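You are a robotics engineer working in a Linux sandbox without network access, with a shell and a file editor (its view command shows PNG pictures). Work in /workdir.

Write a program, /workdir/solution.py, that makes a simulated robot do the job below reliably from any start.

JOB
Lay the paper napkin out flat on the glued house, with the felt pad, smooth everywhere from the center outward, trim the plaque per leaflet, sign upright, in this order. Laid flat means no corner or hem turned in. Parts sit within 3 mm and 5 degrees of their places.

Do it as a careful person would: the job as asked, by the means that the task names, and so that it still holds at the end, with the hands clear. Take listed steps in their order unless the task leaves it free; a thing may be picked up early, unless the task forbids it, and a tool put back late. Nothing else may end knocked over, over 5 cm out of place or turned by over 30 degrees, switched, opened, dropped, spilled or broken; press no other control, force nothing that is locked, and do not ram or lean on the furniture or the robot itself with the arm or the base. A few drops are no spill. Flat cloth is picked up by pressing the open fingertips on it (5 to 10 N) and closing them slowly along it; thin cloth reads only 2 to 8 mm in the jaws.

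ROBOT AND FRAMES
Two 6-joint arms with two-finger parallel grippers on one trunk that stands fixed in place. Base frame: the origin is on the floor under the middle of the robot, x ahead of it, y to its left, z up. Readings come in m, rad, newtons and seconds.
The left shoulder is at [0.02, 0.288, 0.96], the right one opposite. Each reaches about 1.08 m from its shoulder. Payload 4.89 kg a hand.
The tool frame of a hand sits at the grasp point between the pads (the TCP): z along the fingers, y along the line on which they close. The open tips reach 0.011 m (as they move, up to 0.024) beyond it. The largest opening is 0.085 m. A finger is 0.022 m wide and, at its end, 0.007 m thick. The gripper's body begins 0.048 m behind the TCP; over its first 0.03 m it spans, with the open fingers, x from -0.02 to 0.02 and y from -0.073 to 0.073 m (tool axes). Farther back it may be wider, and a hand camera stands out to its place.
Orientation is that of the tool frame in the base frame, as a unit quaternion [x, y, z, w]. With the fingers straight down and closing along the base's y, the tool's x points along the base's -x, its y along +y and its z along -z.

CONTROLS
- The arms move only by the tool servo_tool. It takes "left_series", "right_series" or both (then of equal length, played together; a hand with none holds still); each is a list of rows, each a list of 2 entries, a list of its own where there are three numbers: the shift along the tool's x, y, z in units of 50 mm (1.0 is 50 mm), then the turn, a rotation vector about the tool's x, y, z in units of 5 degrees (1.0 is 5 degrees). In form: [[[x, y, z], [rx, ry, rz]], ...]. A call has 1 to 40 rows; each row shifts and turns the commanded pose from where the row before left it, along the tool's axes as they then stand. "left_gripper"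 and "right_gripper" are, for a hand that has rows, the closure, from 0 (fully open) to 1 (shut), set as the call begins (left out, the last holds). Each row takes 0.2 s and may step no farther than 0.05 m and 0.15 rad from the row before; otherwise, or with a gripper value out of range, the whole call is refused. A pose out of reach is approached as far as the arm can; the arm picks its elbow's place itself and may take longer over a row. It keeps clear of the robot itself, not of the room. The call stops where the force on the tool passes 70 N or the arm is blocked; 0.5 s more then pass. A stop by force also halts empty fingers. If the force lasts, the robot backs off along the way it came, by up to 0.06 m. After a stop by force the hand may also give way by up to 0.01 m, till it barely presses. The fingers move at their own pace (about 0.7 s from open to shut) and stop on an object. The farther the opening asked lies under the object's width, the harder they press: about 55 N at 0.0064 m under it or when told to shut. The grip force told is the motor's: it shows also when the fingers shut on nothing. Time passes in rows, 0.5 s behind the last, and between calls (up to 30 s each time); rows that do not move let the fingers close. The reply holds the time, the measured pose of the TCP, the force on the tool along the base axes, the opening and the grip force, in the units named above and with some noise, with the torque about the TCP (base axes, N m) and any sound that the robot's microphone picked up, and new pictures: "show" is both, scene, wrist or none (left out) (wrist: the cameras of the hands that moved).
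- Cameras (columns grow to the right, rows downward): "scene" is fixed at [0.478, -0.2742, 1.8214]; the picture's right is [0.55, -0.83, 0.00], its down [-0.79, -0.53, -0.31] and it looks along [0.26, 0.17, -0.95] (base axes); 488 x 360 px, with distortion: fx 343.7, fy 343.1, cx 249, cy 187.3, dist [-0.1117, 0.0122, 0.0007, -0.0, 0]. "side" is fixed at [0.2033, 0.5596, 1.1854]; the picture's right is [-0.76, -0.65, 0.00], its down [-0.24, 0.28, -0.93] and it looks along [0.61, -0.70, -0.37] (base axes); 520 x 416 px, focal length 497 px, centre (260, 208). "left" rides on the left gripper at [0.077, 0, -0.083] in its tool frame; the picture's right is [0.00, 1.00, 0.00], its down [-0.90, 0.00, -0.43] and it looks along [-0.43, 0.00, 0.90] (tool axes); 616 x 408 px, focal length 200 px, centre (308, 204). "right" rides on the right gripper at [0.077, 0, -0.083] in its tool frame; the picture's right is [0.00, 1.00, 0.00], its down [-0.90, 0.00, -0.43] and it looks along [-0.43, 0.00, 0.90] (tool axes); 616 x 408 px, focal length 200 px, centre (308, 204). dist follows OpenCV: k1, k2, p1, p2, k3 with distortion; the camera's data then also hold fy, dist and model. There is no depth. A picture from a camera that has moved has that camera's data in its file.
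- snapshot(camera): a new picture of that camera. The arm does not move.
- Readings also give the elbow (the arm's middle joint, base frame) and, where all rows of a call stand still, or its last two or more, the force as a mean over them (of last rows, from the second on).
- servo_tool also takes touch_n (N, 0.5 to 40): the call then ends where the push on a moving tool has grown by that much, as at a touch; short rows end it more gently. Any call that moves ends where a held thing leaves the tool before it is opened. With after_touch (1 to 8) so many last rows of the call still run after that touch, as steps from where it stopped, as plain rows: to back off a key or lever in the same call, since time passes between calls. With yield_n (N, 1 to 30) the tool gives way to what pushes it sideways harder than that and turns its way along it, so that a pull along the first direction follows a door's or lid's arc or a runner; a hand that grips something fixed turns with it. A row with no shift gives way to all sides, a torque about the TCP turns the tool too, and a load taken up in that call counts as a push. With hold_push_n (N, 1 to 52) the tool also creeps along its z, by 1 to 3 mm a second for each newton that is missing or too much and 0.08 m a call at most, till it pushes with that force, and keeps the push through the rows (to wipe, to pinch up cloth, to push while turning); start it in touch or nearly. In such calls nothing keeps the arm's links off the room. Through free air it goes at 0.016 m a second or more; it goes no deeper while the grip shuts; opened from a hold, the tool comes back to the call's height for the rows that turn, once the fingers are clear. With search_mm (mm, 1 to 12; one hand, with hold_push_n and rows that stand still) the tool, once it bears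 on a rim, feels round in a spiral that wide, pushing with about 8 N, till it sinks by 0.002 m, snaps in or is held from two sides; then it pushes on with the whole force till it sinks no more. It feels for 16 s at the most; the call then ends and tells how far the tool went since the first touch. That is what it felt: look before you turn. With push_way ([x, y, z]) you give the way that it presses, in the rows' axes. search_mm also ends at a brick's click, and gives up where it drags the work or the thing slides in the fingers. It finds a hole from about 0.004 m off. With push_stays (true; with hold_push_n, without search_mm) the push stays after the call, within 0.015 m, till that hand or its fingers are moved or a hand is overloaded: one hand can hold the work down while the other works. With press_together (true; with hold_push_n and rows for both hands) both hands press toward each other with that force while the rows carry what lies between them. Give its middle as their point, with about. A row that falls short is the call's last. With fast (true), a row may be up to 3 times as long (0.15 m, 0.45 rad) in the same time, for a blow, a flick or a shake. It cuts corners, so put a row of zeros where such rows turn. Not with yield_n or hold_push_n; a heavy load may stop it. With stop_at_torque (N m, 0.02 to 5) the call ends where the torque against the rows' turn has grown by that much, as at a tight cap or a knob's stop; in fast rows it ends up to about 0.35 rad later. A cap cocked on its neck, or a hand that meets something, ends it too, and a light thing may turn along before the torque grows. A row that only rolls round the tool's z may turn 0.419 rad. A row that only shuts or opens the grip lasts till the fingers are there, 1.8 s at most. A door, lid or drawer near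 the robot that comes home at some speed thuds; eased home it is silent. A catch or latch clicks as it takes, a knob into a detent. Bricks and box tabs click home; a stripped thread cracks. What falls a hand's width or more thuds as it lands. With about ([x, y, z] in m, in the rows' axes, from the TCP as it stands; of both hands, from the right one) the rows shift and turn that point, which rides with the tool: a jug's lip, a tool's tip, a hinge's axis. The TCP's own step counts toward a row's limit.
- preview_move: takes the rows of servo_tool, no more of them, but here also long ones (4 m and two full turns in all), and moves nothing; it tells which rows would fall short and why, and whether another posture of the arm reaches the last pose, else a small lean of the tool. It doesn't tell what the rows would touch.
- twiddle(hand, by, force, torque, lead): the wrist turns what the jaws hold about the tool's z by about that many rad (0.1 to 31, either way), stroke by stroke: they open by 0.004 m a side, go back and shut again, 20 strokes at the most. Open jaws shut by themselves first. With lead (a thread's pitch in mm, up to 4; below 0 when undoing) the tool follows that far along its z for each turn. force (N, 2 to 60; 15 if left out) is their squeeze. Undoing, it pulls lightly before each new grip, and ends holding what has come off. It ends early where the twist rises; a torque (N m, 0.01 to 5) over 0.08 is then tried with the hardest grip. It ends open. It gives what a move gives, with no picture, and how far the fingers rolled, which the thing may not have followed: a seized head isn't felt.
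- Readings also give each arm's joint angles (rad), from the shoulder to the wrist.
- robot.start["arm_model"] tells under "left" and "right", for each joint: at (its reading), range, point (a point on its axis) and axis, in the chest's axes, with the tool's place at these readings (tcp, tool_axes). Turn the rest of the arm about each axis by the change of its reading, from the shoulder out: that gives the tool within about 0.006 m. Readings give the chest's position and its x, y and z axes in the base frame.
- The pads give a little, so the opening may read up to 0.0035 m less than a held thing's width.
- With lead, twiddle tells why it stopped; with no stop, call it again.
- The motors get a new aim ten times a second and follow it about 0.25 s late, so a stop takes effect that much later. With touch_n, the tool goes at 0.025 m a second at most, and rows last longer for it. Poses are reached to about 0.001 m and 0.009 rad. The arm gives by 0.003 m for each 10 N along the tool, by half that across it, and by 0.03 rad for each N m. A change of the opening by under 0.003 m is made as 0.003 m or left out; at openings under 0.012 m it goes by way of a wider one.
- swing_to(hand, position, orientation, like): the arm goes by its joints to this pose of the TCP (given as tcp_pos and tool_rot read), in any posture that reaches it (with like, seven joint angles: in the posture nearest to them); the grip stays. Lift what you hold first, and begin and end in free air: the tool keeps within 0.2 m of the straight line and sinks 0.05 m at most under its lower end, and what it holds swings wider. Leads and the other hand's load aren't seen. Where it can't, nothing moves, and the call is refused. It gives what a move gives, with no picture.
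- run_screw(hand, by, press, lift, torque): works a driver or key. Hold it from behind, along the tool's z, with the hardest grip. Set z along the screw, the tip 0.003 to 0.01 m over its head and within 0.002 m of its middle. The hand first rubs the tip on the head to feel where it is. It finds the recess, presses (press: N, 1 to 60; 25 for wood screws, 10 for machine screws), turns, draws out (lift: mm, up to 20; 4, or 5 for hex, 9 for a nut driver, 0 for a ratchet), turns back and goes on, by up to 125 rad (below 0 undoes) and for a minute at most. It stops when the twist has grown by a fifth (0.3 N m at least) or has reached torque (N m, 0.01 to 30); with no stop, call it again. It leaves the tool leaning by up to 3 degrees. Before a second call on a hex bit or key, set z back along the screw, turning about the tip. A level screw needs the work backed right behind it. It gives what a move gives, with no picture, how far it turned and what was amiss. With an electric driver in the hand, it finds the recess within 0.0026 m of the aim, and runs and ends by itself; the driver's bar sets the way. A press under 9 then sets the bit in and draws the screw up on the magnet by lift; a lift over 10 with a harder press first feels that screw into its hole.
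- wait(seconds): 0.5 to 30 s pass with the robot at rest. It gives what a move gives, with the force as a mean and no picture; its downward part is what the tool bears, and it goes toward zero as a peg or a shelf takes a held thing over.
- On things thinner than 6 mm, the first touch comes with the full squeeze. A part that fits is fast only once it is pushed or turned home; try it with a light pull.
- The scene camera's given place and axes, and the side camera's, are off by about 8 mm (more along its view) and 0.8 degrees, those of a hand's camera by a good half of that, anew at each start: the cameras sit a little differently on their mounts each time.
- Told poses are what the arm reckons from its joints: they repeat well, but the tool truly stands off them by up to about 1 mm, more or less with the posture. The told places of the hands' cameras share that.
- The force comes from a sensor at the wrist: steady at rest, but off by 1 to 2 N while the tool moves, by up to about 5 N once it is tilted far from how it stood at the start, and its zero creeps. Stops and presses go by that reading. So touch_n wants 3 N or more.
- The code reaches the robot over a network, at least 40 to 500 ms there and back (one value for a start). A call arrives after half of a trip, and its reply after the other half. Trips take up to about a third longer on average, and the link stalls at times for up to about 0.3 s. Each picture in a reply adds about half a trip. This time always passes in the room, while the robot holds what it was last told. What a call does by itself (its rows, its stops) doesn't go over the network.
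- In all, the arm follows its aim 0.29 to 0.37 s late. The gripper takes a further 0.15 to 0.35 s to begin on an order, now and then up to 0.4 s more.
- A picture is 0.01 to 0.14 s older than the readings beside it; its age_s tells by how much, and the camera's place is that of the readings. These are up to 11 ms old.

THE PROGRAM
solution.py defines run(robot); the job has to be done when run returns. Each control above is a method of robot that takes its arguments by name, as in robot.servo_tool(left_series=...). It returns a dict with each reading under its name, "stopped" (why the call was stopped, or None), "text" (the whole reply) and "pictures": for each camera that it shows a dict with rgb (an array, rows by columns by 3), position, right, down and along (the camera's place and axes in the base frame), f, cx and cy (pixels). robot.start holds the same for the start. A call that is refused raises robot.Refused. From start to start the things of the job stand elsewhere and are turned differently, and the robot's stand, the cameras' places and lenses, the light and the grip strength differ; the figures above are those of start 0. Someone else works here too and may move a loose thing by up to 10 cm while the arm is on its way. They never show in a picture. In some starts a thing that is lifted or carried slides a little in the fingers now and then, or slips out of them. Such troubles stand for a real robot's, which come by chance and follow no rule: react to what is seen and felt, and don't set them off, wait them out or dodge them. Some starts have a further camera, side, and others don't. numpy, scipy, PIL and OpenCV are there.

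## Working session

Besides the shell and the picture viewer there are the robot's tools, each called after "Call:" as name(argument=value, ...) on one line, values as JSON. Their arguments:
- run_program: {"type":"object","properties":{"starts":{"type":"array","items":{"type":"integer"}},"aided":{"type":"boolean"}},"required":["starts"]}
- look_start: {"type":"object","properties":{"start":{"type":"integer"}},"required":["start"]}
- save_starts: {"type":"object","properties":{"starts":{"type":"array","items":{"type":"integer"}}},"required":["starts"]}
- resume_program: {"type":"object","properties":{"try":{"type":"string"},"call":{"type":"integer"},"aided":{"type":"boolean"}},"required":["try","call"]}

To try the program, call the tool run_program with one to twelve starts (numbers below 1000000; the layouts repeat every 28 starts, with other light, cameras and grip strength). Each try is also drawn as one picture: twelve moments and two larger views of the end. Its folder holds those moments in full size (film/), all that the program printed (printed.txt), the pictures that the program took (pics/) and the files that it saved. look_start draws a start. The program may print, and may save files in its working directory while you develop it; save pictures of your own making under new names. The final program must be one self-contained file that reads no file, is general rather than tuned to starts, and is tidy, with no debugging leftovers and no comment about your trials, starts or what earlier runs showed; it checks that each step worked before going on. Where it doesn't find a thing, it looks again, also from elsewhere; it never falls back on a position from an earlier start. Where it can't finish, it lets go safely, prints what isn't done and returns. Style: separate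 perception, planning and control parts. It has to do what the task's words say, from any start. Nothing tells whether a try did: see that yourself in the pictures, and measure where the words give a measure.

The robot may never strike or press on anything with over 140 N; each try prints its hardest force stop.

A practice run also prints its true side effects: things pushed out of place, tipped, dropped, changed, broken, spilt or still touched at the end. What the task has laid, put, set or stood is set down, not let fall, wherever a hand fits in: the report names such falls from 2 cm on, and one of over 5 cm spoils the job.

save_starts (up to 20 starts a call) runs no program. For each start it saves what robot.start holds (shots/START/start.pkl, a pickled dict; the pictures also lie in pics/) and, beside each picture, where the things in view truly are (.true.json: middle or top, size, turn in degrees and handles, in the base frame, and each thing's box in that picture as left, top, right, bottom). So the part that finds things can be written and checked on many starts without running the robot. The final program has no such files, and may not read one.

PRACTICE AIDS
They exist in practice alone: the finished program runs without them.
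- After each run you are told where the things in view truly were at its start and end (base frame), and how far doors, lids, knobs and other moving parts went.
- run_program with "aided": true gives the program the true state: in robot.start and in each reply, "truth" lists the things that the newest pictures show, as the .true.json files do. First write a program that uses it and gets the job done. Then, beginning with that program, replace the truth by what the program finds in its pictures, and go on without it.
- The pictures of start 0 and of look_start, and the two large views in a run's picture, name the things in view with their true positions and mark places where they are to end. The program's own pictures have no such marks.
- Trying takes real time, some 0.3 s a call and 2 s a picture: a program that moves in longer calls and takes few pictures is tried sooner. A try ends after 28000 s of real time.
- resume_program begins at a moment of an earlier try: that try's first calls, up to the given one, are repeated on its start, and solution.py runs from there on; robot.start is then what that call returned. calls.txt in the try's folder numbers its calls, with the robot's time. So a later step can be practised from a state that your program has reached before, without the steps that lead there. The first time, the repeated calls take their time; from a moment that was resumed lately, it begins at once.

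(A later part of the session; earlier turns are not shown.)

```bash
cd /workdir; cat src/c_see.py
```

```text
# ======================================================================================
# Perception
# ======================================================================================

@dataclass(eq=False)
class Eye:
    """What is learnt about one hand's camera: how it truly sits, and the tint it gives the table."""
    mount: np.ndarray
    error: np.ndarray = field(default_factory=lambda: np.eye(4))
    wood: np.ndarray = None


@dataclass(frozen=True)
class Area:
    """A rectangle in a plane, cut into square cells; rows run along y."""
    low: tuple
    high: tuple
    cell: float

    @classmethod
    def around(cls, centre, reach, cell):
        return cls(tuple(centre[:2] - reach), tuple(centre[:2] + reach), cell)

    @property
    def points(self):
        x, y = (np.arange(low, high + 1e-9, self.cell) for low, high in zip(self.low, self.high))
        return np.stack(np.meshgrid(x, y), axis=-1)

    def index(self, points):
        return (np.asarray(points)[..., :2] - self.low) / self.cell


WORKTOP = Area((0.54, -0.72), (1.10, 0.56), 2 * MM)


def ramp(value, zero, one):
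    return np.clip((value - zero) / (one - zero), 0, 1)


def likeness_of(colour, warm, yellow, light):
    """How much a tint (log red/green, log green/blue, log green, over the table's) is a colour."""
    grey = ramp(yellow, -0.14, -0.28) * ramp(warm, -0.50, -0.36)
    recipes = {
        "red": lambda: ramp(warm, 0.18, 0.48),
        "green": lambda: ramp(warm, -0.22, -0.44) * ramp(yellow, -0.30, -0.20),
        "teal": lambda: ramp(warm, -0.22, -0.46) * ramp(yellow, -0.08, -0.20) * ramp(yellow, -0.6, -0.45),
        "gold": lambda: ramp(yellow, 0.10, 0.34),
        "blue": lambda: ramp(yellow, -0.22, -0.44) * ramp(warm, 0.1, -0.1) * ramp(warm - yellow, -0.1, 0.1),
        "dark": lambda: np.maximum(grey * ramp(light, -0.25, -0.55), ramp(light, -1.15, -1.55))
        * ramp(abs(warm + 0.16), 0.34, 0.22),
        "cream": lambda: ramp(yellow, -0.12, -0.24) * ramp(warm, -0.42, -0.30) * ramp(light, -0.8, -0.45),
        "white": lambda: grey * ramp(warm, 0.02, -0.08) * ramp(light, -0.8, -0.45),
        "checked": lambda: grey * ramp(warm, 0.1, 0.0) * ramp(yellow, -0.6, -0.48),
        "board": lambda: ramp(yellow + warm + 0.3 * light, -0.02, -0.32),
        "table": lambda: ramp(abs(yellow - 0.02), 0.20, 0.12) * ramp(abs(warm), 0.13, 0.08)
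        * ramp(light - cv2.medianBlur(np.uint8(50 * light + 150), 31) / 50 + 3, -0.45, -0.30),
    }
    return recipes[colour]().astype(np.float32)


def camera_pose(picture):
    axes = np.column_stack([picture["right"], picture["down"], picture["along"]])
    return pose_of(picture["position"], Rotation.from_matrix(axes).as_matrix())


def sample(image, pixels):
    """The image's values at pixel coordinates, given as an array of rows of them."""
    return cv2.remap(image, (pixels - 0.5).astype(np.float32), None, cv2.INTER_LINEAR)


def fill(image, corners, value=1):
    cv2.fillPoly(image, [np.round(np.clip(corners, -4e3, 4e3) * 16).astype(np.int32)], value, shift=4)


class View:
    """One picture of a hand's camera."""

    def __init__(self, picture, eye, opening):
        self.eye, self.opening = eye, opening
        self.rgb = picture["rgb"].astype(np.float32)
        self.told = camera_pose(picture)
        self.focal, self.centre = picture["f"], np.array([picture["cx"], picture["cy"]])
        logs = np.log(cv2.GaussianBlur(self.rgb, (0, 0), 0.7) + 8)
        self.tint = np.dstack([logs[..., 0] - logs[..., 1], logs[..., 1] - logs[..., 2], logs[..., 1]])
        self._likeness = {}

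    @property
    def pose(self):
        return self.told @ self.eye.error

    @property
    def tool(self):
        return self.told @ inverse(self.eye.mount)

    def project(self, points):
        seen = transform(inverse(self.pose), points)
        return seen[..., :2] / np.maximum(seen[..., 2:], 1e-3) * self.focal + self.centre

    def clear(self, margin=3, blockers=()):
        """Where the picture isn't hidden by the hand or by any (shape, pose) of the blockers."""
        hand = np.zeros(self.rgb.shape[:2], np.uint8)
        hand[[0, -1]] = hand[:, [0, -1]] = 1
        for shape, pose in blockers:
            hand |= silhouette(shape, pose, self)
        for box in hand_boxes(self.opening)[:-2]:
            corners = box_corners(box)
            corners[:, 2] = np.maximum(corners[:, 2], -0.1)
            pixels = self.project(transform(self.tool, corners)).astype(np.float32)
            fill(hand, cv2.convexHull(pixels)[:, 0] - 0.5)
        return 1 - cv2.dilate(hand, np.ones((2 * margin + 1,) * 2, np.uint8))

    def likeness(self, colour):
        if colour not in self._likeness:
            warm, yellow = np.moveaxis(self.tint[..., :2] - self.eye.wood, 2, 0)
            wood = (abs(warm) < 0.1) & (abs(yellow) < 0.15)
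            light = self.tint[..., 2] - np.percentile(self.tint[wood, 2] if wood.any() else 5.0, 80)
            self._likeness[colour] = likeness_of(colour, warm, yellow, light)
        return self._likeness[colour]

    def pixels_of(self, area, plane):
        """Where the cells of an area in the xy plane of a pose lie in the picture."""
        points = area.points
        return self.project(transform(plane, np.dstack([points, np.zeros(points.shape[:2])])))


def table_tint(views):
    """The commonest tint on the worktop, which is that of the table's wood."""
    area = replace(WORKTOP, cell=5 * MM)
    tints = []
    for view in views:
        pixels = view.pixels_of(area, upright(z=TABLE))
        tints.append(sample(view.tint, pixels)[sample(view.clear(12), pixels) > 0][:, :2])
    tints = np.vstack(tints)
    tints = tints[tints.sum(1) > np.percentile(tints.sum(1), 40)]
    middle = np.median(tints, axis=0)
    return np.median(tints[np.linalg.norm(tints - middle, axis=1) < 0.1], axis=0)


def draw_prism(image, pixels):
    """Fills the picture of a prism, given by its bottom corners and then its top corners."""
    bottom, top = np.split(pixels, 2)
    for face in (bottom, top, *np.stack([bottom, top, np.roll(top, 1, 0), np.roll(bottom, 1, 0)], 1)):
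        fill(image, face)


def silhouette(shape, pose, view):
    mask = np.zeros(view.rgb.shape[:2], np.uint8)
    draw_prism(mask, view.project(transform(pose, shape.corners)) - 0.5)
    return mask


def contour(shape, pose, view, clear):
    """Points on the visible rim of a shape, with their pixels and the outward normals there."""
    eye = transform(inverse(pose), view.pose[:3, 3])
    here, ahead = shape.outline, np.roll(shape.outline, -1, axis=0)
    outward = unit(ahead - here) @ [[0, -1], [1, 0]]
    facing = ((eye[:2] - here) * outward).sum(1) > 0
    edges = []
    for a, b, normal, faces, last in zip(here, ahead, outward, facing, np.roll(facing, 1)):
        if faces != (eye[2] > shape.height):
            edges.append(([*a, shape.height], [*b, shape.height], [*-normal, -1]))
        if faces != (eye[2] < shape.base):
            edges.append(([*a, shape.base], [*b, shape.base], [*-normal, 1]))
        if faces != last:
            edges.append(([*a, shape.base], [*a, shape.height], [*unit(b - a), 0]))
    points, along, inward = [], [], []
    for a, b, inside in np.array(edges):
        length = np.linalg.norm(b - a)
        count = int(length * view.focal / np.linalg.norm((a + b) / 2 - eye) / 2.5) + 1
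        points.append(a + (np.arange(count)[:, None] + 0.5) / count * (b - a))
        along.append(np.tile((b - a) / length, (count, 1)))
        inward.append(np.tile(inside, (count, 1)))
    points, along, inward = (np.vstack(part) for part in (points, along, inward))
    pixels, ahead, within = (view.project(transform(pose, points + 0.1 * MM * step))
                             for step in (0, along, inward))
    normals = unit(ahead - pixels + 1e-9) @ [[0, -1], [1, 0]]
    normals *= -np.sign(((within - pixels) * normals).sum(1, keepdims=True))
    beside = np.stack([pixels, pixels + 2.5 * normals], axis=1)
    shown = sample(clear, beside).all(1) & (sample(silhouette(shape, pose, view), beside)[:, 1] == 0)
    return points[shown], pixels[shown], normals[shown]


def find_edges(view, colour, pixels, normals, search):
    """How far along each normal the colour ends, and how plainly. A short search is a fine one."""
    step, side = 0.25, 10
    offsets = np.arange(-search - side * step, search + side * step + 0.01, step)
    line = pixels[:, None] + offsets[:, None] * normals[:, None]
    like = sample(view.likeness(colour), line)
    contrast = ndimage.correlate1d(like, np.r_[np.ones(side), 0, -np.ones(side)] / side, axis=1)
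    if search > 2:
        plain = contrast * (1 - 0.4 * abs(offsets) / search)
    else:
        tones = sample(view.rgb, line)
        across = unit(tones[:, 4:side + 2].mean(1) - tones[:, -side - 2:-4].mean(1) + 1e-6)
        plain = -ndimage.gaussian_filter1d((tones * across[:, None]).sum(2), 2.0, axis=1, order=1)
    best = plain[:, side:-side].argmax(1) + side
    before, peak, after = (plain[np.arange(len(best)), best + k] for k in (-1, 0, 1))
    between = np.clip(0.5 * (before - after) / np.minimum(before - 2 * peak + after, -1e-6), -1, 1)
    return offsets[best] + step * between, ramp(contrast[np.arange(len(best)), best], 0.1, 0.4)


@dataclass
class Fit:
    pose: np.ndarray
    support: float  # the share of the visible rim that lies on an edge of the right colour
    length: float   # the visible rim, in points


FOUND = 0.4  # the least support of a fit that is believed

# How far a thing may well be from where it is thought to be: three shifts, three turns in radians.
ON_TABLE = np.array([20 * MM, 20 * MM, 0, 0, 0, 0.5])
LEVEL = np.array([3 * MM, 3 * MM, 0.2 * MM, 0.002, 0.002, 0.05])
SLID = np.array([6 * MM, 1 * MM, 6 * MM, 0.01, 0.2, 0.04])


def fit_pose(bodies, pose, views, spread=ON_TABLE, searches=(8, 4, 2, 2), axes=np.eye(3),
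             calibrate=False, blockers=()):
    """Moves a rigid group of (shape, place in the group) till its rims lie on the pictures' edges.

    `spread` is how far it may well be off, in shifts along and turns (radians) about `axes`.
    With `calibrate`, the views are of one camera, and the way it sits is corrected too.
    `blockers` are (shape, pose) of things in front of the group.
    """
    spread = np.r_[spread, np.repeat([8 * MM, 0.015], 3) * calibrate, 0.4]
    total = np.zeros(13)
    for search in searches:
        matches, rim = [], 0
        for view in views:
            clear = view.clear(3, blockers)
            for shape, place in bodies:
                points, pixels, normals = contour(shape, pose @ place, view, clear)
                if len(points):
                    offsets, weights = find_edges(view, shape.colour, pixels, normals, search)
                    edges = pixels + offsets[:, None] * normals
                    matches.append((view, transform(place, points), edges, normals, weights))
                    rim += len(points)
        if rim < 8:
            return Fit(pose, 0.0, rim)
        weights = np.concatenate([match[-1] for match in matches])
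        for _ in range(4):
            misses, slopes = (np.concatenate(part) for part in
                              zip(*(edge_misses(pose, axes, *match[:-1]) for match in matches)))
            misses -= total[12]
            trust = weights / (1 + (misses / (0.3 * search)) ** 2)
            slopes = slopes * spread
            normal = slopes.T @ (slopes * trust[:, None]) + np.eye(13)
            pull = slopes.T @ (trust * misses) + total / np.maximum(spread, 1e-12)
            step = -np.linalg.solve(normal, pull) * spread
            total += step
            pose = pose_of(pose[:3, 3] + axes @ step[:3], turned(axes @ step[3:6]) @ pose[:3, :3])
            if calibrate:
                views[0].eye.error = nudged(views[0].eye.error, step[6:12])
    return Fit(pose, np.mean(weights * ramp(abs(misses), 1.3, 0.7)), rim)


def edge_misses(pose, axes, view, points, edges, normals):
    """By how many pixels the points miss their edges, and how that changes with the unknowns."""
    arms = points @ pose[:3, :3].T
    seen = transform(inverse(view.pose), arms + pose[:3, 3])
    flat = seen[:, :2] / seen[:, 2:]
    misses = ((flat * view.focal + view.centre - edges) * normals).sum(1)
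    in_camera = np.column_stack([normals, -(normals * flat).sum(1)]) * view.focal / seen[:, 2:]
    in_base = in_camera @ view.pose[:3, :3].T
    return misses, np.column_stack([in_base @ axes, np.cross(arms, in_base) @ axes, -in_camera,
                                    -np.cross(seen, in_camera), -np.ones(len(seen))])


def colour_map(colour, views, area, z):
    """The likeness to a colour on a level plane, from the views that look down on it best."""
    total = weight = 1e-9
    for view in views:
        pixels = view.pixels_of(area, upright(z=z))
        aside = np.linalg.norm(area.points - view.pose[:2, 3], axis=2) / (view.pose[2, 3] - z)
        share = sample(view.clear(), pixels) / (1 + aside ** 2) ** 5
        total, weight = total + share * sample(view.likeness(colour), pixels), weight + share
    return (total / weight * (weight > 1e-8)).astype(np.float32)


def covered(shape, pose, area, margin):
    """The cells of an area that lie under a thing or within a margin of it."""
    mask = np.zeros(area.points.shape[:2], np.uint8)
    draw_prism(mask, area.index(transform(pose, shape.corners)))
    return cv2.distanceTransform(1 - mask, cv2.DIST_L2, 3) * area.cell <= margin


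def stencil(shape, pose, cell):
    """Weights that answer to a shape's footprint and to its lack just round it."""
    corners = transform(pose, shape.corners)[:, :2] / cell
    half = int(abs(corners).max()) + 7
    inside = np.zeros((2 * half + 1,) * 2, np.uint8)
    draw_prism(inside, corners + half)
    gap = cv2.distanceTransform(1 - inside, cv2.DIST_L2, 3) * cell
    border = (gap > 2 * MM) & (gap < 10 * MM)
    return (inside / inside.sum() - border / border.sum()).astype(np.float32)


def sightings(shape, views, area, floor=TABLE, rest=np.eye(4), count=3, avoid=()):
    """The likeliest poses of a shape that lies in a given way on a floor, the best first.

    `avoid` holds the (shape, pose) of other things, which it is not to be mistaken for.
    """
    heights = transform(rest, shape.corners)[:, 2]
    evidence = colour_map(shape.colour, views, area, floor + (heights.min() + heights.max()) / 2)
    yaws = np.arange(0, 360 / (shape.symmetry if tilt_of(rest) < 1 else 1), 8.0)
    answers = np.array([cv2.filter2D(evidence, -1, stencil(shape, upright(yaw=yaw) @ rest, area.cell),
                                     borderType=cv2.BORDER_CONSTANT) for yaw in yaws])
    best, points, found = answers.max(0), area.points, []
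    for other, pose in avoid:
        best[covered(other, pose, area, 3 * MM)] = 0
    for _ in range(count):
        row, column = np.unravel_index(best.argmax(), best.shape)
        if best[row, column] < 0.25:
            break
        window = np.s_[max(row - 8, 0):row + 9, max(column - 8, 0):column + 9]
        by_yaw = answers[(slice(None), *window)].reshape(len(yaws), -1)
        peaks = by_yaw.max(1)
        peaks[peaks < ndimage.maximum_filter1d(peaks, 5, mode="wrap")] = 0
        starts = [upright(*points[window].reshape(-1, 2)[by_yaw[k].argmax()], floor, yaws[k])
                  for k in np.argsort(-peaks)[:4] if peaks[k] > 0.7 * peaks.max()]
        near = nearest_views(views, starts[0])
        fits = [fit_pose([(shape, rest)], start, near) for start in starts]
        fit = max(fits, key=lambda fit: fit.support)
        fit = Fit(fit.pose @ rest, fit.support * ramp(peaks.max(), -0.6, 1), fit.length)
        if all(distance(fit.pose, other.pose) > 15 * MM for other in found):
            found.append(fit)
        best[covered(shape, starts[0] @ rest, area, 10 * MM)] = 0
    return sorted(found, key=lambda fit: -fit.support)


def find_things(views, plaque):
    """The likeliest pose of each loose thing that shows in the views, as (shape, pose)."""
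    found = []
    for shape in dict.fromkeys(LOOSE):
        count = LOOSE.count(shape)
        fits = sightings(shape, views, WORKTOP, count=count + 2, avoid=[(BOARD, plaque), *found])
        found += [(shape, fit.pose) for fit in fits[:count]]
    return found


def find_again(shape, views, area, solids):
    """The best sighting of a thing on the table, else on the board or the house, or None.

    `solids` are the (shape, pose) of the board, the house and then all the other things.
    """
    for floor in (None, 0, 1):
        if floor is None:
            fits = sightings(shape, views, area, count=2, avoid=solids)
        else:
            under, pose = solids[floor]
            fits = sightings(shape, views, Area.around(pose[:3, 3], under.radius, area.cell),
                             TABLE + under.height, count=2, avoid=solids[floor + 1:])
            fits = [fit for fit in fits
                    if outline_distance(under.outline, (inverse(pose) @ fit.pose)[None, :2, 3]) < 0]
        note("again", shape.name, floor, [("%.2f" % fit.support, truth_error(shape, fit.pose)) for fit in fits])
        if fits and fits[0].support > FOUND:
            return fits[0].pose
    return None


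def find_plaque(assembly, guess, view, blockers):
    """The plaque with all that is on it, where it was or else a hand's width or so from there."""
    def fit_from(shift):
        return fit_pose(assembly, shifted(guess, (*shift, 0)), [view], searches=(14, 8, 4, 2, 2),
                        blockers=blockers)
    fit = fit_from((0, 0))
    if fit.support > FOUND:
        return fit
    return max(map(fit_from, Area.around(np.zeros(2), 0.1, 0.025).points.reshape(-1, 2)),
               key=lambda fit: fit.support)


def fit_held(shape, guess, view):
    """The pose of a thing in the fingers. It is taken to sit level unless it has plainly slid."""
    body, searches = [(shape, np.eye(4))], (12, 6, 3, 2, 2)
    level = fit_pose(body, guess, [view], LEVEL, searches, guess[:3, :3])
    slid = fit_pose(body, guess, [view], SLID, (20, 12, *searches), view.tool[:3, :3])
    note("held", shape.name, "%.2f %.2f" % (level.support, slid.support), brief(inverse(guess) @ level.pose), brief(inverse(guess) @ slid.pose))
    fit = slid if slid.support > level.support + 0.08 and shape is not PAD else level
    return replace(fit, pose=read_marking(DISC, fit.pose, view)) if shape is DISC else fit


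def nearest_views(views, pose, count=2):
    def remoteness(view):
        shown = sample(view.clear(10), view.project(pose[None, None, :3, 3]))[0, 0]
        return distance(view.pose, pose) + (not shown)
    return sorted(views, key=remoteness)[:count]


def top_face(shape, pose, view, area):
    """The green channel of a part's top, laid out in the part's own axes."""
    return sample(view.rgb[..., 1], view.pixels_of(area, pose @ upright(z=shape.height)))


def read_marking(shape, pose, view):
    """The pose turned so that the lettering or the snowflake stands upright in it."""
    if shape is SIGN:
        area = Area((-40 * MM, -10 * MM), (40 * MM, 10 * MM), 0.5 * MM)
        letters = np.zeros(area.points.shape[:2], np.float32)
        cv2.polylines(letters, [np.int32(area.index(stroke)) for stroke in LETTERS], False, 1, 3)
        letters = cv2.GaussianBlur(letters, (0, 0), 2)
        face = top_face(shape, pose, view, area)
        ink = cv2.GaussianBlur(face, (0, 0), 10) - face
        return pose @ upright(yaw=180 * ((ink * letters).sum() < (ink[::-1, ::-1] * letters).sum()))
    if shape is DISC:
        area = Area.around(np.zeros(2), 17 * MM, 0.5 * MM)
        spots = area.points @ [1, 1j]
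        ring = (abs(spots) > 12 * MM) & (abs(spots) < 16.5 * MM)
        light = top_face(shape, pose, view, area)[ring]
        arms = ((light - light.mean()) * unit_powers(spots[ring] / 1j, 6)).sum()
        return pose @ upright(yaw=np.degrees(np.angle(arms)) / 6)
    return pose


def unit_powers(numbers, power):
    return (numbers / abs(numbers)) ** power


class Print:
    """The napkin's pattern as it showed on the table, by which it is found again on the house."""
    AREA = Area((-54 * MM, -84 * MM), (54 * MM, 84 * MM), 1 * MM)
    SEARCH = Area((-76 * MM, -106 * MM), (76 * MM, 106 * MM), 1 * MM)

    def __init__(self, view, pose):
        self.pattern = self.tones(view, pose, self.AREA)
        points = self.AREA.points
        self.depth = -outline_distance(GABLE, points.reshape(-1, 2)).reshape(points.shape[:2])

    @staticmethod
    def tones(view, pose, area):
        face = sample(view.rgb[..., 1], view.pixels_of(area, pose @ upright(z=NAPKIN.height)))
        return cv2.GaussianBlur(np.log(face + 30), (0, 0), 1.5)

    def match(self, view, guess):
        scores = cv2.matchTemplate(self.tones(view, guess, self.SEARCH), self.pattern, cv2.TM_CCOEFF_NORMED,
                                   mask=np.float32(self.depth > 2 * MM))
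        scores = cv2.resize(np.nan_to_num(scores, posinf=0), None, fx=3, fy=3, interpolation=cv2.INTER_CUBIC)
        row, column = np.array(np.unravel_index(scores.argmax(), scores.shape)) - len(scores) // 2
        return Fit(guess @ upright(column * MM / 3, row * MM / 3), float(scores.max()), 0)

    def find(self, view, guess):
        """Where the napkin lies near a pose; the support tells how well its pattern shows."""
        for yaws in (np.arange(-24, 25, 3), np.arange(-2, 2.1, 0.25)):
            fit = max((self.match(view, guess @ upright(yaw=yaw)) for yaw in yaws), key=lambda fit: fit.support)
            guess = fit.pose
        return fit

    def flaw(self, view, pose):
        """How much the worst patch of the napkin differs from its pattern; a fold gives about 1."""
        inside = self.depth > 5 * MM
        seen, known = ((tones - tones[inside].mean()) / tones[inside].std()
                       for tones in (self.tones(view, pose, self.AREA), self.pattern))
        span = np.ones((9, 9), np.uint8)
        beyond = np.maximum(seen - cv2.dilate(known, span), cv2.erode(known, span) - seen)
        return ndimage.uniform_filter(np.maximum(beyond, 0) * inside, 9).max() / np.ptp(known[inside])


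def survey_clutter(views, known, plaque):
    """Points on top of whatever stands about besides the known things, and points of bare table.

    What hides the table from most views stands on it: if slim it is taken to be tall, if broad to
    be low, and behind the plaque it is the leaflet, which leans back. A cabinet adjoins the table's
    near right corner.
    """
    area = Area((0.48, -0.85), (1.20, 0.65), 5 * MM)
    levels = np.array([0, 10, 20]) * MM
    shown, bare = np.zeros((2, len(levels), *area.points.shape[:2]))
    for view in views:
        clear = view.clear(6, known)
        wood = cv2.erode(view.likeness("table"), np.ones((3, 3), np.uint8)) * clear
        for level, z in enumerate(levels):
            pixels = view.pixels_of(area, upright(z=TABLE + z))
            shown[level] += sample(clear, pixels) > 0
            bare[level] += sample(wood, pixels) > 0.5
    x, y = np.moveaxis(area.points, 2, 0)
    front = x[0, first_rise(bare[0], shown[0], abs(y) < 0.45, axis=0)]
    end = y[first_rise(bare[0], shown[0], (x > front) & (x < 1.0), axis=1), 0]
    top = (x > front + 0.012) & (y > end + 0.012)
    hidden = (shown > 4 * bare) & top
    solid = hidden.all(0) & ndimage.binary_opening(hidden[0], np.ones((2, 2)))
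    for shape, pose in known:
        solid &= ~covered(shape, pose, area, 22 * MM)
    broad = ndimage.binary_dilation(ndimage.binary_opening(solid, np.ones((7, 7))), iterations=4)
    heights = ndimage.binary_dilation(solid, iterations=2) * np.where(broad, 35 * MM, 70 * MM)
    behind = (x > plaque[0, 3] + 0.13) & (abs(y - plaque[1, 3]) < 0.36)
    leaflet = np.logical_or.accumulate(ndimage.binary_opening(solid & behind, np.ones((5, 3))), 1)
    heights[behind] = 1.5 * area.cell * np.cumsum(leaflet, axis=1)[behind]
    heights[(x < front + 0.03) & (y < end - 0.01)] = 0.175
    standing = (heights > 0) & (heights < 0.25)
    inland = (x > front + 0.06) & (y > end + 0.06) & (heights == 0)
    return at_height(area.points[standing], TABLE + heights[standing]), area.points[inland]


def first_rise(bare, shown, within, axis):
    """The first column or row of a map at which the table's top begins."""
    share = (bare * within).sum(axis) / np.maximum((shown * within).sum(axis), 40)
    return np.argmax(ndimage.minimum_filter1d(share, 3) > 0.7 * np.percentile(share, 85)) - 1
```

```bash
cd /workdir; cat src/d_kin.py src/e_plan.py
```

```text
# ======================================================================================
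# Planning
# ======================================================================================

class Kinematics:
    """One arm in closed form: a waist, two long links in a plane, and a three-joint wrist."""

    def __init__(self, model, chest):
        points = np.array(model["point"]) + chest
        axes = np.array(model["axis"])
        tool = pose_of(np.array(model["tcp"]) + chest, np.array(model["tool_axes"]).T)
        self.shoulder = np.array([*points[0, :2], points[1, 2]])
        self.links = [np.linalg.norm(np.cross(points[j] - points[i], axes[1]))
                      for i, j in ((1, 3), (3, 4))]
        self.sideways = (points[6] - self.shoulder) @ axes[1]
        self.wrist_link = abs((points[6] - points[5]) @ axes[5])
        self.tool_length = (tool[:3, 3] - points[5]) @ tool[:3, 2]
        self.roll_limit = np.degrees(model["range"][6][1])

    def _wrist(self, position, pointing):
        """The wrist's centre, the axis of the long links' joints, and the axis between them."""
        centre = position - self.tool_length * pointing
        x, y = centre[:2] - self.shoulder[:2]
        waist = np.arctan2(y, x) - np.arcsin(np.clip(self.sideways / np.hypot(x, y), -1, 1))
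        hinge = np.array([-np.sin(waist), np.cos(waist), 0.0])
        return centre, hinge, unit(np.cross(pointing, hinge))

    def joints(self, pose):
        """The centres of the three wrist joints, from the tool inward."""
        centre, hinge, ahead = self._wrist(pose[:3, 3], pose[:3, 2])
        middle = centre - self.wrist_link * ahead
        return np.array([centre, middle, middle - self.sideways * hinge])

    def spare_reach(self, pose):
        return sum(self.links) - np.linalg.norm(self.joints(pose)[2] - self.shoulder)

    def roll(self, pose):
        """The last joint's angle from the middle of its range."""
        ahead = self._wrist(pose[:3, 3], pose[:3, 2])[2]
        return np.degrees(np.arctan2(ahead @ pose[:3, 1], -ahead @ pose[:3, 0]))

    def reaches(self, pose, spare=12 * MM):
        return self.spare_reach(pose) > spare and abs(self.roll(pose)) < self.roll_limit - 5

    def between(self, start, end, share):
        """A pose on the straight way from start to end that keeps the last joint in its range."""
        position = start[:3, 3] + share * (end[:3, 3] - start[:3, 3])
        pointing = unit(start[:3, 2] + share * (end[:3, 2] - start[:3, 2]))
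        roll = self.roll(start) + share * (self.roll(end) - self.roll(start))
        ahead = self._wrist(position, pointing)[2]
        x = -turned(np.radians(roll) * pointing) @ ahead
        return pose_of(position, np.column_stack([x, np.cross(pointing, x), pointing]))


@dataclass(eq=False)
class Thing:
    """A loose thing, where it was last seen, and where it was first picked up."""
    shape: Shape
    pose: np.ndarray
    origin: np.ndarray = None


@dataclass
class Bench:
    """What is known to be on the table."""
    plaque: dict          # its pose, as each hand has measured it
    loose: list
    clutter: np.ndarray   # points on top of other things
    inland: np.ndarray    # points of the table well away from its edges and from those things
    fitted: list = field(default_factory=list)
    drawn: np.ndarray = field(default_factory=lambda: np.zeros(2))  # how far the plaque has gone

    @property
    def assembly(self):
        """The plaque and what has been put on it, as (shape, place on the plaque)."""
        return [(BOARD, np.eye(4)), (HOUSE, np.eye(4)), *self.fitted]

    def move_plaque(self, side, pose):
        """Takes over a hand's new measurement of the plaque for both hands."""
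        self.drawn = self.drawn + (pose - self.plaque[side])[:2, 3]
        motion = pose @ inverse(self.plaque[side])
        self.plaque = {hand: motion @ old for hand, old in self.plaque.items()}

    def things(self, shape):
        return [thing for thing in self.loose if thing.shape is shape]

    def solids(self, side="left", but=None):
        """The plaque's pieces and then the loose things, as (shape, pose)."""
        return ([(shape, self.plaque[side] @ place) for shape, place in self.assembly]
                + [(thing.shape, thing.pose) for thing in self.loose if thing is not but])

    def tops(self, side="left", but=None):
        return np.vstack([transform(pose, shape.top) for shape, pose in self.solids(side, but)])

    def floor_at(self, point):
        """The height of the table, the board or the house, whichever is uppermost at a point."""
        spot = transform(inverse(self.plaque["left"]), [point])[:, :2]
        return TABLE + max(shape.height * (outline_distance(shape.outline, spot)[0] < 0)
                           for shape in (BOARD, HOUSE))


LEANS = (0, -8, 8, -16, 16, -24, 24, -32, -40)
HOVER = 40 * MM
MAX_DRAW = 43 * MM  # the plaque is moved no farther than this
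SPREAD = 68 * MM  # of the fingers that hold the napkin down
GATHER = 19 * MM  # the width of napkin that a pinch gathers
TWIST = 4         # by which the napkin turns as it is gathered
HANG = 160 * MM   # the height at which it hangs free
DRAG = polygon((-114, 120), (-114, 105), (-29, 18), (-4, 8))  # the pinch's way: along, above
PARKED = {"left": pose_of((0.48, 0.50, 1.10), hand_down(0)),
          "right": pose_of((0.48, -0.44, 1.10), hand_down(0))}


def gaps(boxes, pose, points, within=30 * MM):
    """How far the points that are near lie outside boxes given in the axes of a pose."""
    local = transform(inverse(pose), points)
    low, high = boxes[:, 0].min(0) - within, boxes[:, 1].max(0) + within
    local = local[((local > low) & (local < high)).all(1)]
    outside = np.maximum(boxes[:, None, 0] - local, local - boxes[:, None, 1])
    apart = np.linalg.norm(np.maximum(outside, 0), axis=2) + np.minimum(outside.max(2), 0)
    return np.append(apart.min(0), within)


def on_fingertips(spot, yaw, lean, opening):
    """The pose of a hand whose fingertips stand on a spot, on their lower edge if it leans."""
    axes = hand_down(yaw, lean)
    return pose_of(spot - axes @ [11 * MM * np.sign(lean), 0, tip_reach(opening)], axes)


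def camera_at(position, yaw, lean):
    """The pose of a hand that puts its camera in a position."""
    axes = hand_down(yaw, lean)
    return pose_of(np.array(position) - axes @ CAMERA, axes)


def viewpoint(arm, target, height, yaw=0.0, lean=0.0):
    """A pose in an arm's reach, leaning about as asked, from which its camera looks on a point."""
    for change in sorted(range(-40, 45, 5), key=abs):
        ahead = turned(np.radians(yaw) * UP)[:, 0] * np.tan(np.radians(lean + change + 8))
        pose = camera_at(target + height * (UP - ahead), yaw, lean + change)
        if arm.reaches(pose):
            return pose
    return None


@dataclass(eq=False)
class Grasp:
    """A hand's hold on a thing."""
    side: str
    thing: Thing
    grip: Grip
    tool: np.ndarray   # the tool's pose in the thing's axes
    width: float       # of the fingers as they hold it
    opening: float     # and as they come and go
    cost: float = 0.0
    light: bool = False  # an upright hand holds the pad loosely and bears on its rim, so it lies flat


@dataclass
class Aim:
    """Somewhere to bring a thing."""
    pose: np.ndarray
    hands: tuple = HANDS
    cost: float = 0.0
    light: bool = False  # whether only a light grasp will do


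def aims_at(shape, pose, **options):
    return [Aim(pose @ turn, **options) for turn in shape.turns]


def grasps_of(thing, side):
    """The ways in which a hand may hold a thing. Upright ones, and those that see well, cost least."""
    shape = thing.shape
    flips = (0, 180) if shape.symmetry % 2 else (0,)
    for grip, flip, lean, turn in itertools.product(GRIPS[shape], flips, LEANS, shape.turns):
        width = grip.width * MM
        tool = on_fingertips(grip.tips * MM * UP, grip.yaw + flip, lean, width)
        middle = transform(tool, (tip_reach(width) - 8 * MM) * UP)
        tool = turn @ shifted(tool, (np.array([grip.x, grip.y, 0]) * MM - middle) * (1 - UP))
        cost = grip.cost + (lean / 20) ** 2 + (lean > 0) * lean / 25 + abs(lean) / 40
        for play, extra in ((20 * MM, 0.0), (11 * MM, 0.5)):
            yield Grasp(side, thing, grip, tool, width, min(width + play, 84 * MM), cost + extra,
                        light=shape is PAD and lean == 0)


class Planner:
    """Chooses grasps, stopovers and routes that are in reach and keep the hands clear."""

    def __init__(self, bench, kinematics):
        self.bench, self.kinematics = bench, kinematics

    def strain(self, grasp, pose, tops):
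        """The cost of holding the thing in a pose and of coming straight down to it."""
        arm, boxes, tool = self.kinematics[grasp.side], hand_boxes(grasp.opening), pose @ grasp.tool
        if not arm.reaches(raised(tool, HOVER), 1 * MM if grasp.light else 9 * MM):
            return np.inf
        if np.linalg.norm(tool[:2, 3] - PARKED[other_hand(grasp.side)][:2, 3]) < 0.22:
            return np.inf
        crowding = 0.0
        tops = tops[tops[:, 2] > pose[2, 3] + (grasp.grip.tips - 1.5) * MM]
        for height in (0, 12 * MM, 25 * MM):
            known, other = (gaps(boxes, raised(tool, height), points)
                            for points in (tops, self.bench.clutter))
            if known.min() < 1.5 * MM:
                return np.inf
            crowding = max(crowding, (ramp(known, 8 * MM, 0) ** 2).sum() / 12
                           + (ramp(other, 12 * MM, 0) ** 2).sum() / 4)
        return crowding + np.interp(abs(arm.roll(tool)), [0, 150, 170], [0, 0.1, 1.1])

    def best_aim(self, grasp, aims, tops=None):
        """The cost and the aim that suit a grasp best."""
        tops = self.bench.tops(grasp.side, grasp.thing) if tops is None else tops
        options = [(aim.cost + self.strain(grasp, aim.pose, tops), aim) for aim in aims
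                   if grasp.side in aim.hands and (grasp.light or not aim.light)]
        return min(options, key=lambda option: option[0], default=(np.inf, None))

    def transfer(self, thing, aims, limit=np.inf):
        """The cost of the cheapest way to an aim in one grasp, and that grasp if there is one."""
        best = (limit, None)
        for side in HANDS if aims else ():
            tops = self.bench.tops(side, thing)
            for grasp in sorted(grasps_of(thing, side), key=lambda grasp: grasp.cost):
                if grasp.cost >= best[0]:
                    break
                cost = grasp.cost + self.strain(grasp, thing.pose, tops)
                if cost < best[0]:
                    cost += self.best_aim(grasp, aims, tops)[0]
                if cost < best[0]:
                    best = (cost, grasp)
        return best

    def free_spots(self, thing, count=3):
        """Roomy spots on the table that are near to both arms."""
        spots = self.bench.inland[::7]
        taken = cKDTree(np.vstack([self.bench.tops(but=thing), self.bench.clutter])[:, :2])
        room = taken.query(spots)[0] - thing.shape.radius
        remoteness = np.max([np.linalg.norm(spots - arm.shoulder[:2], axis=1)
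                             for arm in self.kinematics.values()], axis=0)
        costs = (3 * ramp(room, 35 * MM, 0) + 9 * (room < 8 * MM)
                 + 10 * np.maximum(remoteness - 0.85, 0))
        for _ in range(count):
            spot = spots[costs.argmin()]
            yield spot
            costs[np.linalg.norm(spots - spot, axis=1) < 0.1] = np.inf

    def resting_places(self, thing):
        """Aims on free parts of the table, turned in every way."""
        return [Aim(upright(*spot, TABLE, yaw))
                for spot in self.free_spots(thing) for yaw in range(0, 360, 45)]

    def stopovers(self, thing, aims):
        """Aims on the table from which the thing can be brought on to one of the given aims."""
        found, stood = [], thing.pose
        for place in self.resting_places(thing):
            thing.pose = place.pose
            cost, grasp = self.transfer(thing, aims, limit=12.0)
            if grasp:
                found.append(replace(place, cost=cost))
        thing.pose = stood
        return found

    def route(self, side, start, goal, opening, grasp=None):
        """Poses that lead up, across and down, no higher than is needed to keep clear."""
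        arm = self.kinematics[side]
        points = np.vstack([self.bench.tops(side, grasp and grasp.thing), self.bench.clutter])
        bodies = [(hand_boxes(opening), np.eye(4))]
        if grasp:
            corners = grasp.thing.shape.corners
            load = np.array([[corners.min(0) * (1 - UP), corners.max(0) + 0.1 * UP]])
            bodies.append((load, inverse(grasp.tool)))
        count = int(distance(start, goal) / 0.012 + abs(arm.roll(goal) - arm.roll(start)) / 8) + 2
        best = (-np.inf, [goal])
        for height in min(start[2, 3], goal[2, 3]) + np.arange(0, 0.2, 0.015):
            up, over = (raised(end, max(height - end[2, 3], 0)) for end in (start, goal))
            if min(arm.spare_reach(up), arm.spare_reach(over)) < -4 * MM:
                break
            gap = min(gaps(boxes, arm.between(up, over, share) @ place, points).min()
                      for share in np.linspace(0, 1, count) for boxes, place in bodies)
            if gap > best[0] + 1 * MM:
                best = (gap, [up, over, goal])
            if gap > 12 * MM:
                break
        return best[1]

    def way_in(self, shape, place):
        """A small shift on the plaque that keeps a part off its neighbours while it is lowered."""
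        rims = np.vstack([transform(pose, other.top) for other, pose in self.bench.assembly[1:]])
        rims = transform(inverse(place), rims)[:, :2]
        rims = rims[outline_distance(shape.outline, rims) < 12 * MM]

        def room(shift):
            apart = outline_distance(shape.outline, rims - shift @ place[:2, :2])
            return np.append(apart, 7 * MM).min() - 0.2 * np.linalg.norm(shift)
        return upright(*max(Area.around(np.zeros(2), 4 * MM, 2 * MM).points.reshape(-1, 2), key=room))

    def plaque_shift(self):
        """The least shift of the plaque that lets upright hands smooth all of the house, or None."""
        plan = Smoothing(self.bench, self.kinematics)
        shifts = Area((-0.06, -0.06), (0, 0.06), 2 * MM).points.reshape(-1, 2)
        lengths, spare = np.linalg.norm(shifts, axis=1), np.inf
        for side, arm in self.kinematics.items():
            for spot in (plan.CENTRE, *plan.rim(side)):
                out = (plan.pad_at(side, spot)[:3, 3] - arm.shoulder)[:2]
                nearer = np.linalg.norm(out) - np.linalg.norm(out + shifts, axis=1)
                spare = np.minimum(spare, plan.spare_reach(side, spot) + nearer)
        others = np.vstack([self.bench.clutter, *(transform(thing.pose, thing.shape.top)
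                                                  for thing in self.bench.loose)])
        rim = transform(self.bench.plaque["left"], along_outline(BOARD.outline, 3 * MM) @ np.eye(2, 3))
        room = cKDTree(others[:, :2]).query(rim[:, :2] + shifts[:, None], distance_upper_bound=0.03)[0].min(1)
        stay = lengths.argmin()
        costs = lengths + 20 * np.maximum(6 * MM - spare, 0) + 0.4 * np.maximum(22 * MM - room, 0)
        barred = ((room < min(9 * MM, room[stay]))
                  | (np.linalg.norm(shifts + self.bench.drawn, axis=1) > MAX_DRAW))
        best = np.where(barred, np.inf, costs).argmin()
        if spare[stay] > 1 * MM or barred[best] or spare[best] < spare[stay] + 3 * MM:
            return None
        return np.append(shifts[best], 0)

    def pull(self, shift):
        """A hand, and its pose where its shut fingers meet the far side of the house for a shift."""
        away, boxes = -unit(shift), hand_boxes(0)
        for lean, side in itertools.product(range(0, 44, 4), HANDS):
            plaque = self.bench.plaque[side]
            house = transform(plaque, HOUSE.top)
            pose = on_fingertips(plaque[:3, 3] + (BOARD_TOP + PEG_HEIGHT + 3 * MM) * UP,
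                                 heading(away), lean, 0)
            while gaps(boxes, pose, house).min() < 0:
                pose = shifted(pose, away * MM)
            if self.kinematics[side].reaches(shifted(pose, 12 * MM * away + HOVER * UP), 4 * MM):
                return side, pose
        raise Trouble("the plaque is out of reach")

    def pinch(self, napkin):
        """The grasp for the napkin, and the poses of the hand that draw it onto the house."""
        tips, options = tip_reach(GATHER) * UP, []
        for side, skew, lean in itertools.product(HANDS, (0, -8, 8, 180), range(-24, 25, 2)):
            tool = upright(0, PINCH.y * MM) @ pose_of(tips, hand_down(PINCH.yaw + skew))
            axes = hand_down(PINCH.yaw + skew - TWIST, lean)
            hand = pose_of(11 * MM * abs(axes[2, 0]) * UP - axes @ tips, axes)
            way = [self.bench.plaque[side] @ upright(0, PINCH.y * MM + y, HOUSE_TOP + z) @ hand
                   for y, z in DRAG]
            arm = self.kinematics[side]
            if (arm.reaches(napkin.pose @ tool, 6 * MM) and arm.reaches(way[-1], 6 * MM)
                    and arm.reaches(way[0], -np.inf)):
                cost = abs(lean) + (side == "right") + 20 * bool(skew)
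                options.append((Grasp(side, napkin, PINCH, tool, PINCH.width * MM, GATHER, cost), way))
        if not options:
            raise Trouble("the napkin or the house is out of reach")
        grasp, way = min(options, key=lambda option: option[0].cost)
        lifted = raised(napkin.pose @ grasp.tool, TABLE + HANG - napkin.pose[2, 3])
        return grasp, [self.within_reach(grasp.side, pose, tips) for pose in (lifted, *way)]

    def within_reach(self, side, pose, pivot):
        """The pose, leaning away from the shoulder about a point of the tool as far as need be."""
        arm, pivot = self.kinematics[side], transform(pose, pivot)
        for lean in range(40):
            swing = leaning(pivot - arm.shoulder, lean)
            leant = pose_of(pivot - swing @ pivot, swing) @ pose
            if arm.spare_reach(leant) > 6 * MM:
                break
        return leant


class Smoothing:
    """Where the pad goes on the house. Each hand rubs the half on its side while the other holds."""
    CENTRE = np.array([0, -12]) * MM
    RIM = mirrored((43, -71), (43, 18), (0, 66))  # as far as the middle of the pad goes

    def __init__(self, bench, kinematics):
        self.bench, self.kinematics = bench, kinematics
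        self.yaw = 90 * round(-yaw_of(bench.plaque["left"]) / 90)

    def toward(self, side):
        """The direction on the house that points to the side of a hand."""
        return upright(yaw=self.yaw)[:2, 1] * (1 if side == "left" else -1)

    def pad_at(self, side, spot):
        return self.bench.plaque[side] @ upright(*spot, HOUSE_TOP + NAPKIN.height, self.yaw)

    def spare_reach(self, side, spot):
        grip = GRIPS[PAD][0]
        tool = on_fingertips(grip.tips * MM * UP, grip.yaw, 0, grip.width * MM)
        return self.kinematics[side].spare_reach(self.pad_at(side, spot) @ tool)

    def dabs(self, side):
        """Spots in reach at and round the centre where the napkin is patted down, innermost first."""
        ring = 0.5 * (along_outline(self.RIM, 50 * MM) - self.CENTRE)
        spots = self.CENTRE + sorted([0 * ring[0], *ring], key=np.linalg.norm)
        return [spot for spot in spots if self.spare_reach(side, spot) > 4 * MM]

    def rim(self, side):
        """A hand's share of the rim, the spots that lie straight away from the holder first."""
        outward, ends = self.toward(side), []
        for end in along_outline(self.RIM, 30 * MM):
            aside = (end - self.CENTRE) @ outward
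            nearer = self.spare_reach(side, end) > self.spare_reach(other_hand(side), end)
            if aside > 10 * MM or (aside >= -10 * MM and nearer):
                ends.append(end + max(6 * MM - aside, 0) * outward)
        return sorted(ends, key=lambda end: -unit(end - self.CENTRE) @ outward)

    def strokes(self, side):
        """The ends of a hand's strokes from the centre, as near to the rim as it reaches."""
        ways = [np.linspace(end, self.CENTRE, 60) for end in self.rim(side)]
        return [next((spot for spot in way if self.spare_reach(side, spot) > 1 * MM), self.CENTRE)
                for way in ways]

    def aims(self, side):
        return aims_at(PAD, self.pad_at(side, self.CENTRE), hands=(side,), light=True)

    def nudging(self, side):
        """The pose of an upright hand with its fingertips spread across the house at its centre."""
        poses = [self.bench.plaque[side] @ on_fingertips(np.append(self.CENTRE, HOUSE_TOP), yaw, 0, SPREAD)
                 for yaw in (90, -90)]
        return min(poses, key=lambda pose: abs(self.kinematics[side].roll(pose)))

    def holding(self, side):
        """The pose of a hand that lies low on its own side, its spread fingertips on the napkin."""
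        outward = self.toward(side)
        spot = np.array([0, -20 * MM]) + outward * (43 * MM if abs(outward[0]) > 0.5 else 46 * MM)
        return self.bench.plaque[side] @ on_fingertips(np.append(spot, HOUSE_TOP), heading(outward),
                                                       -62, SPREAD)
```

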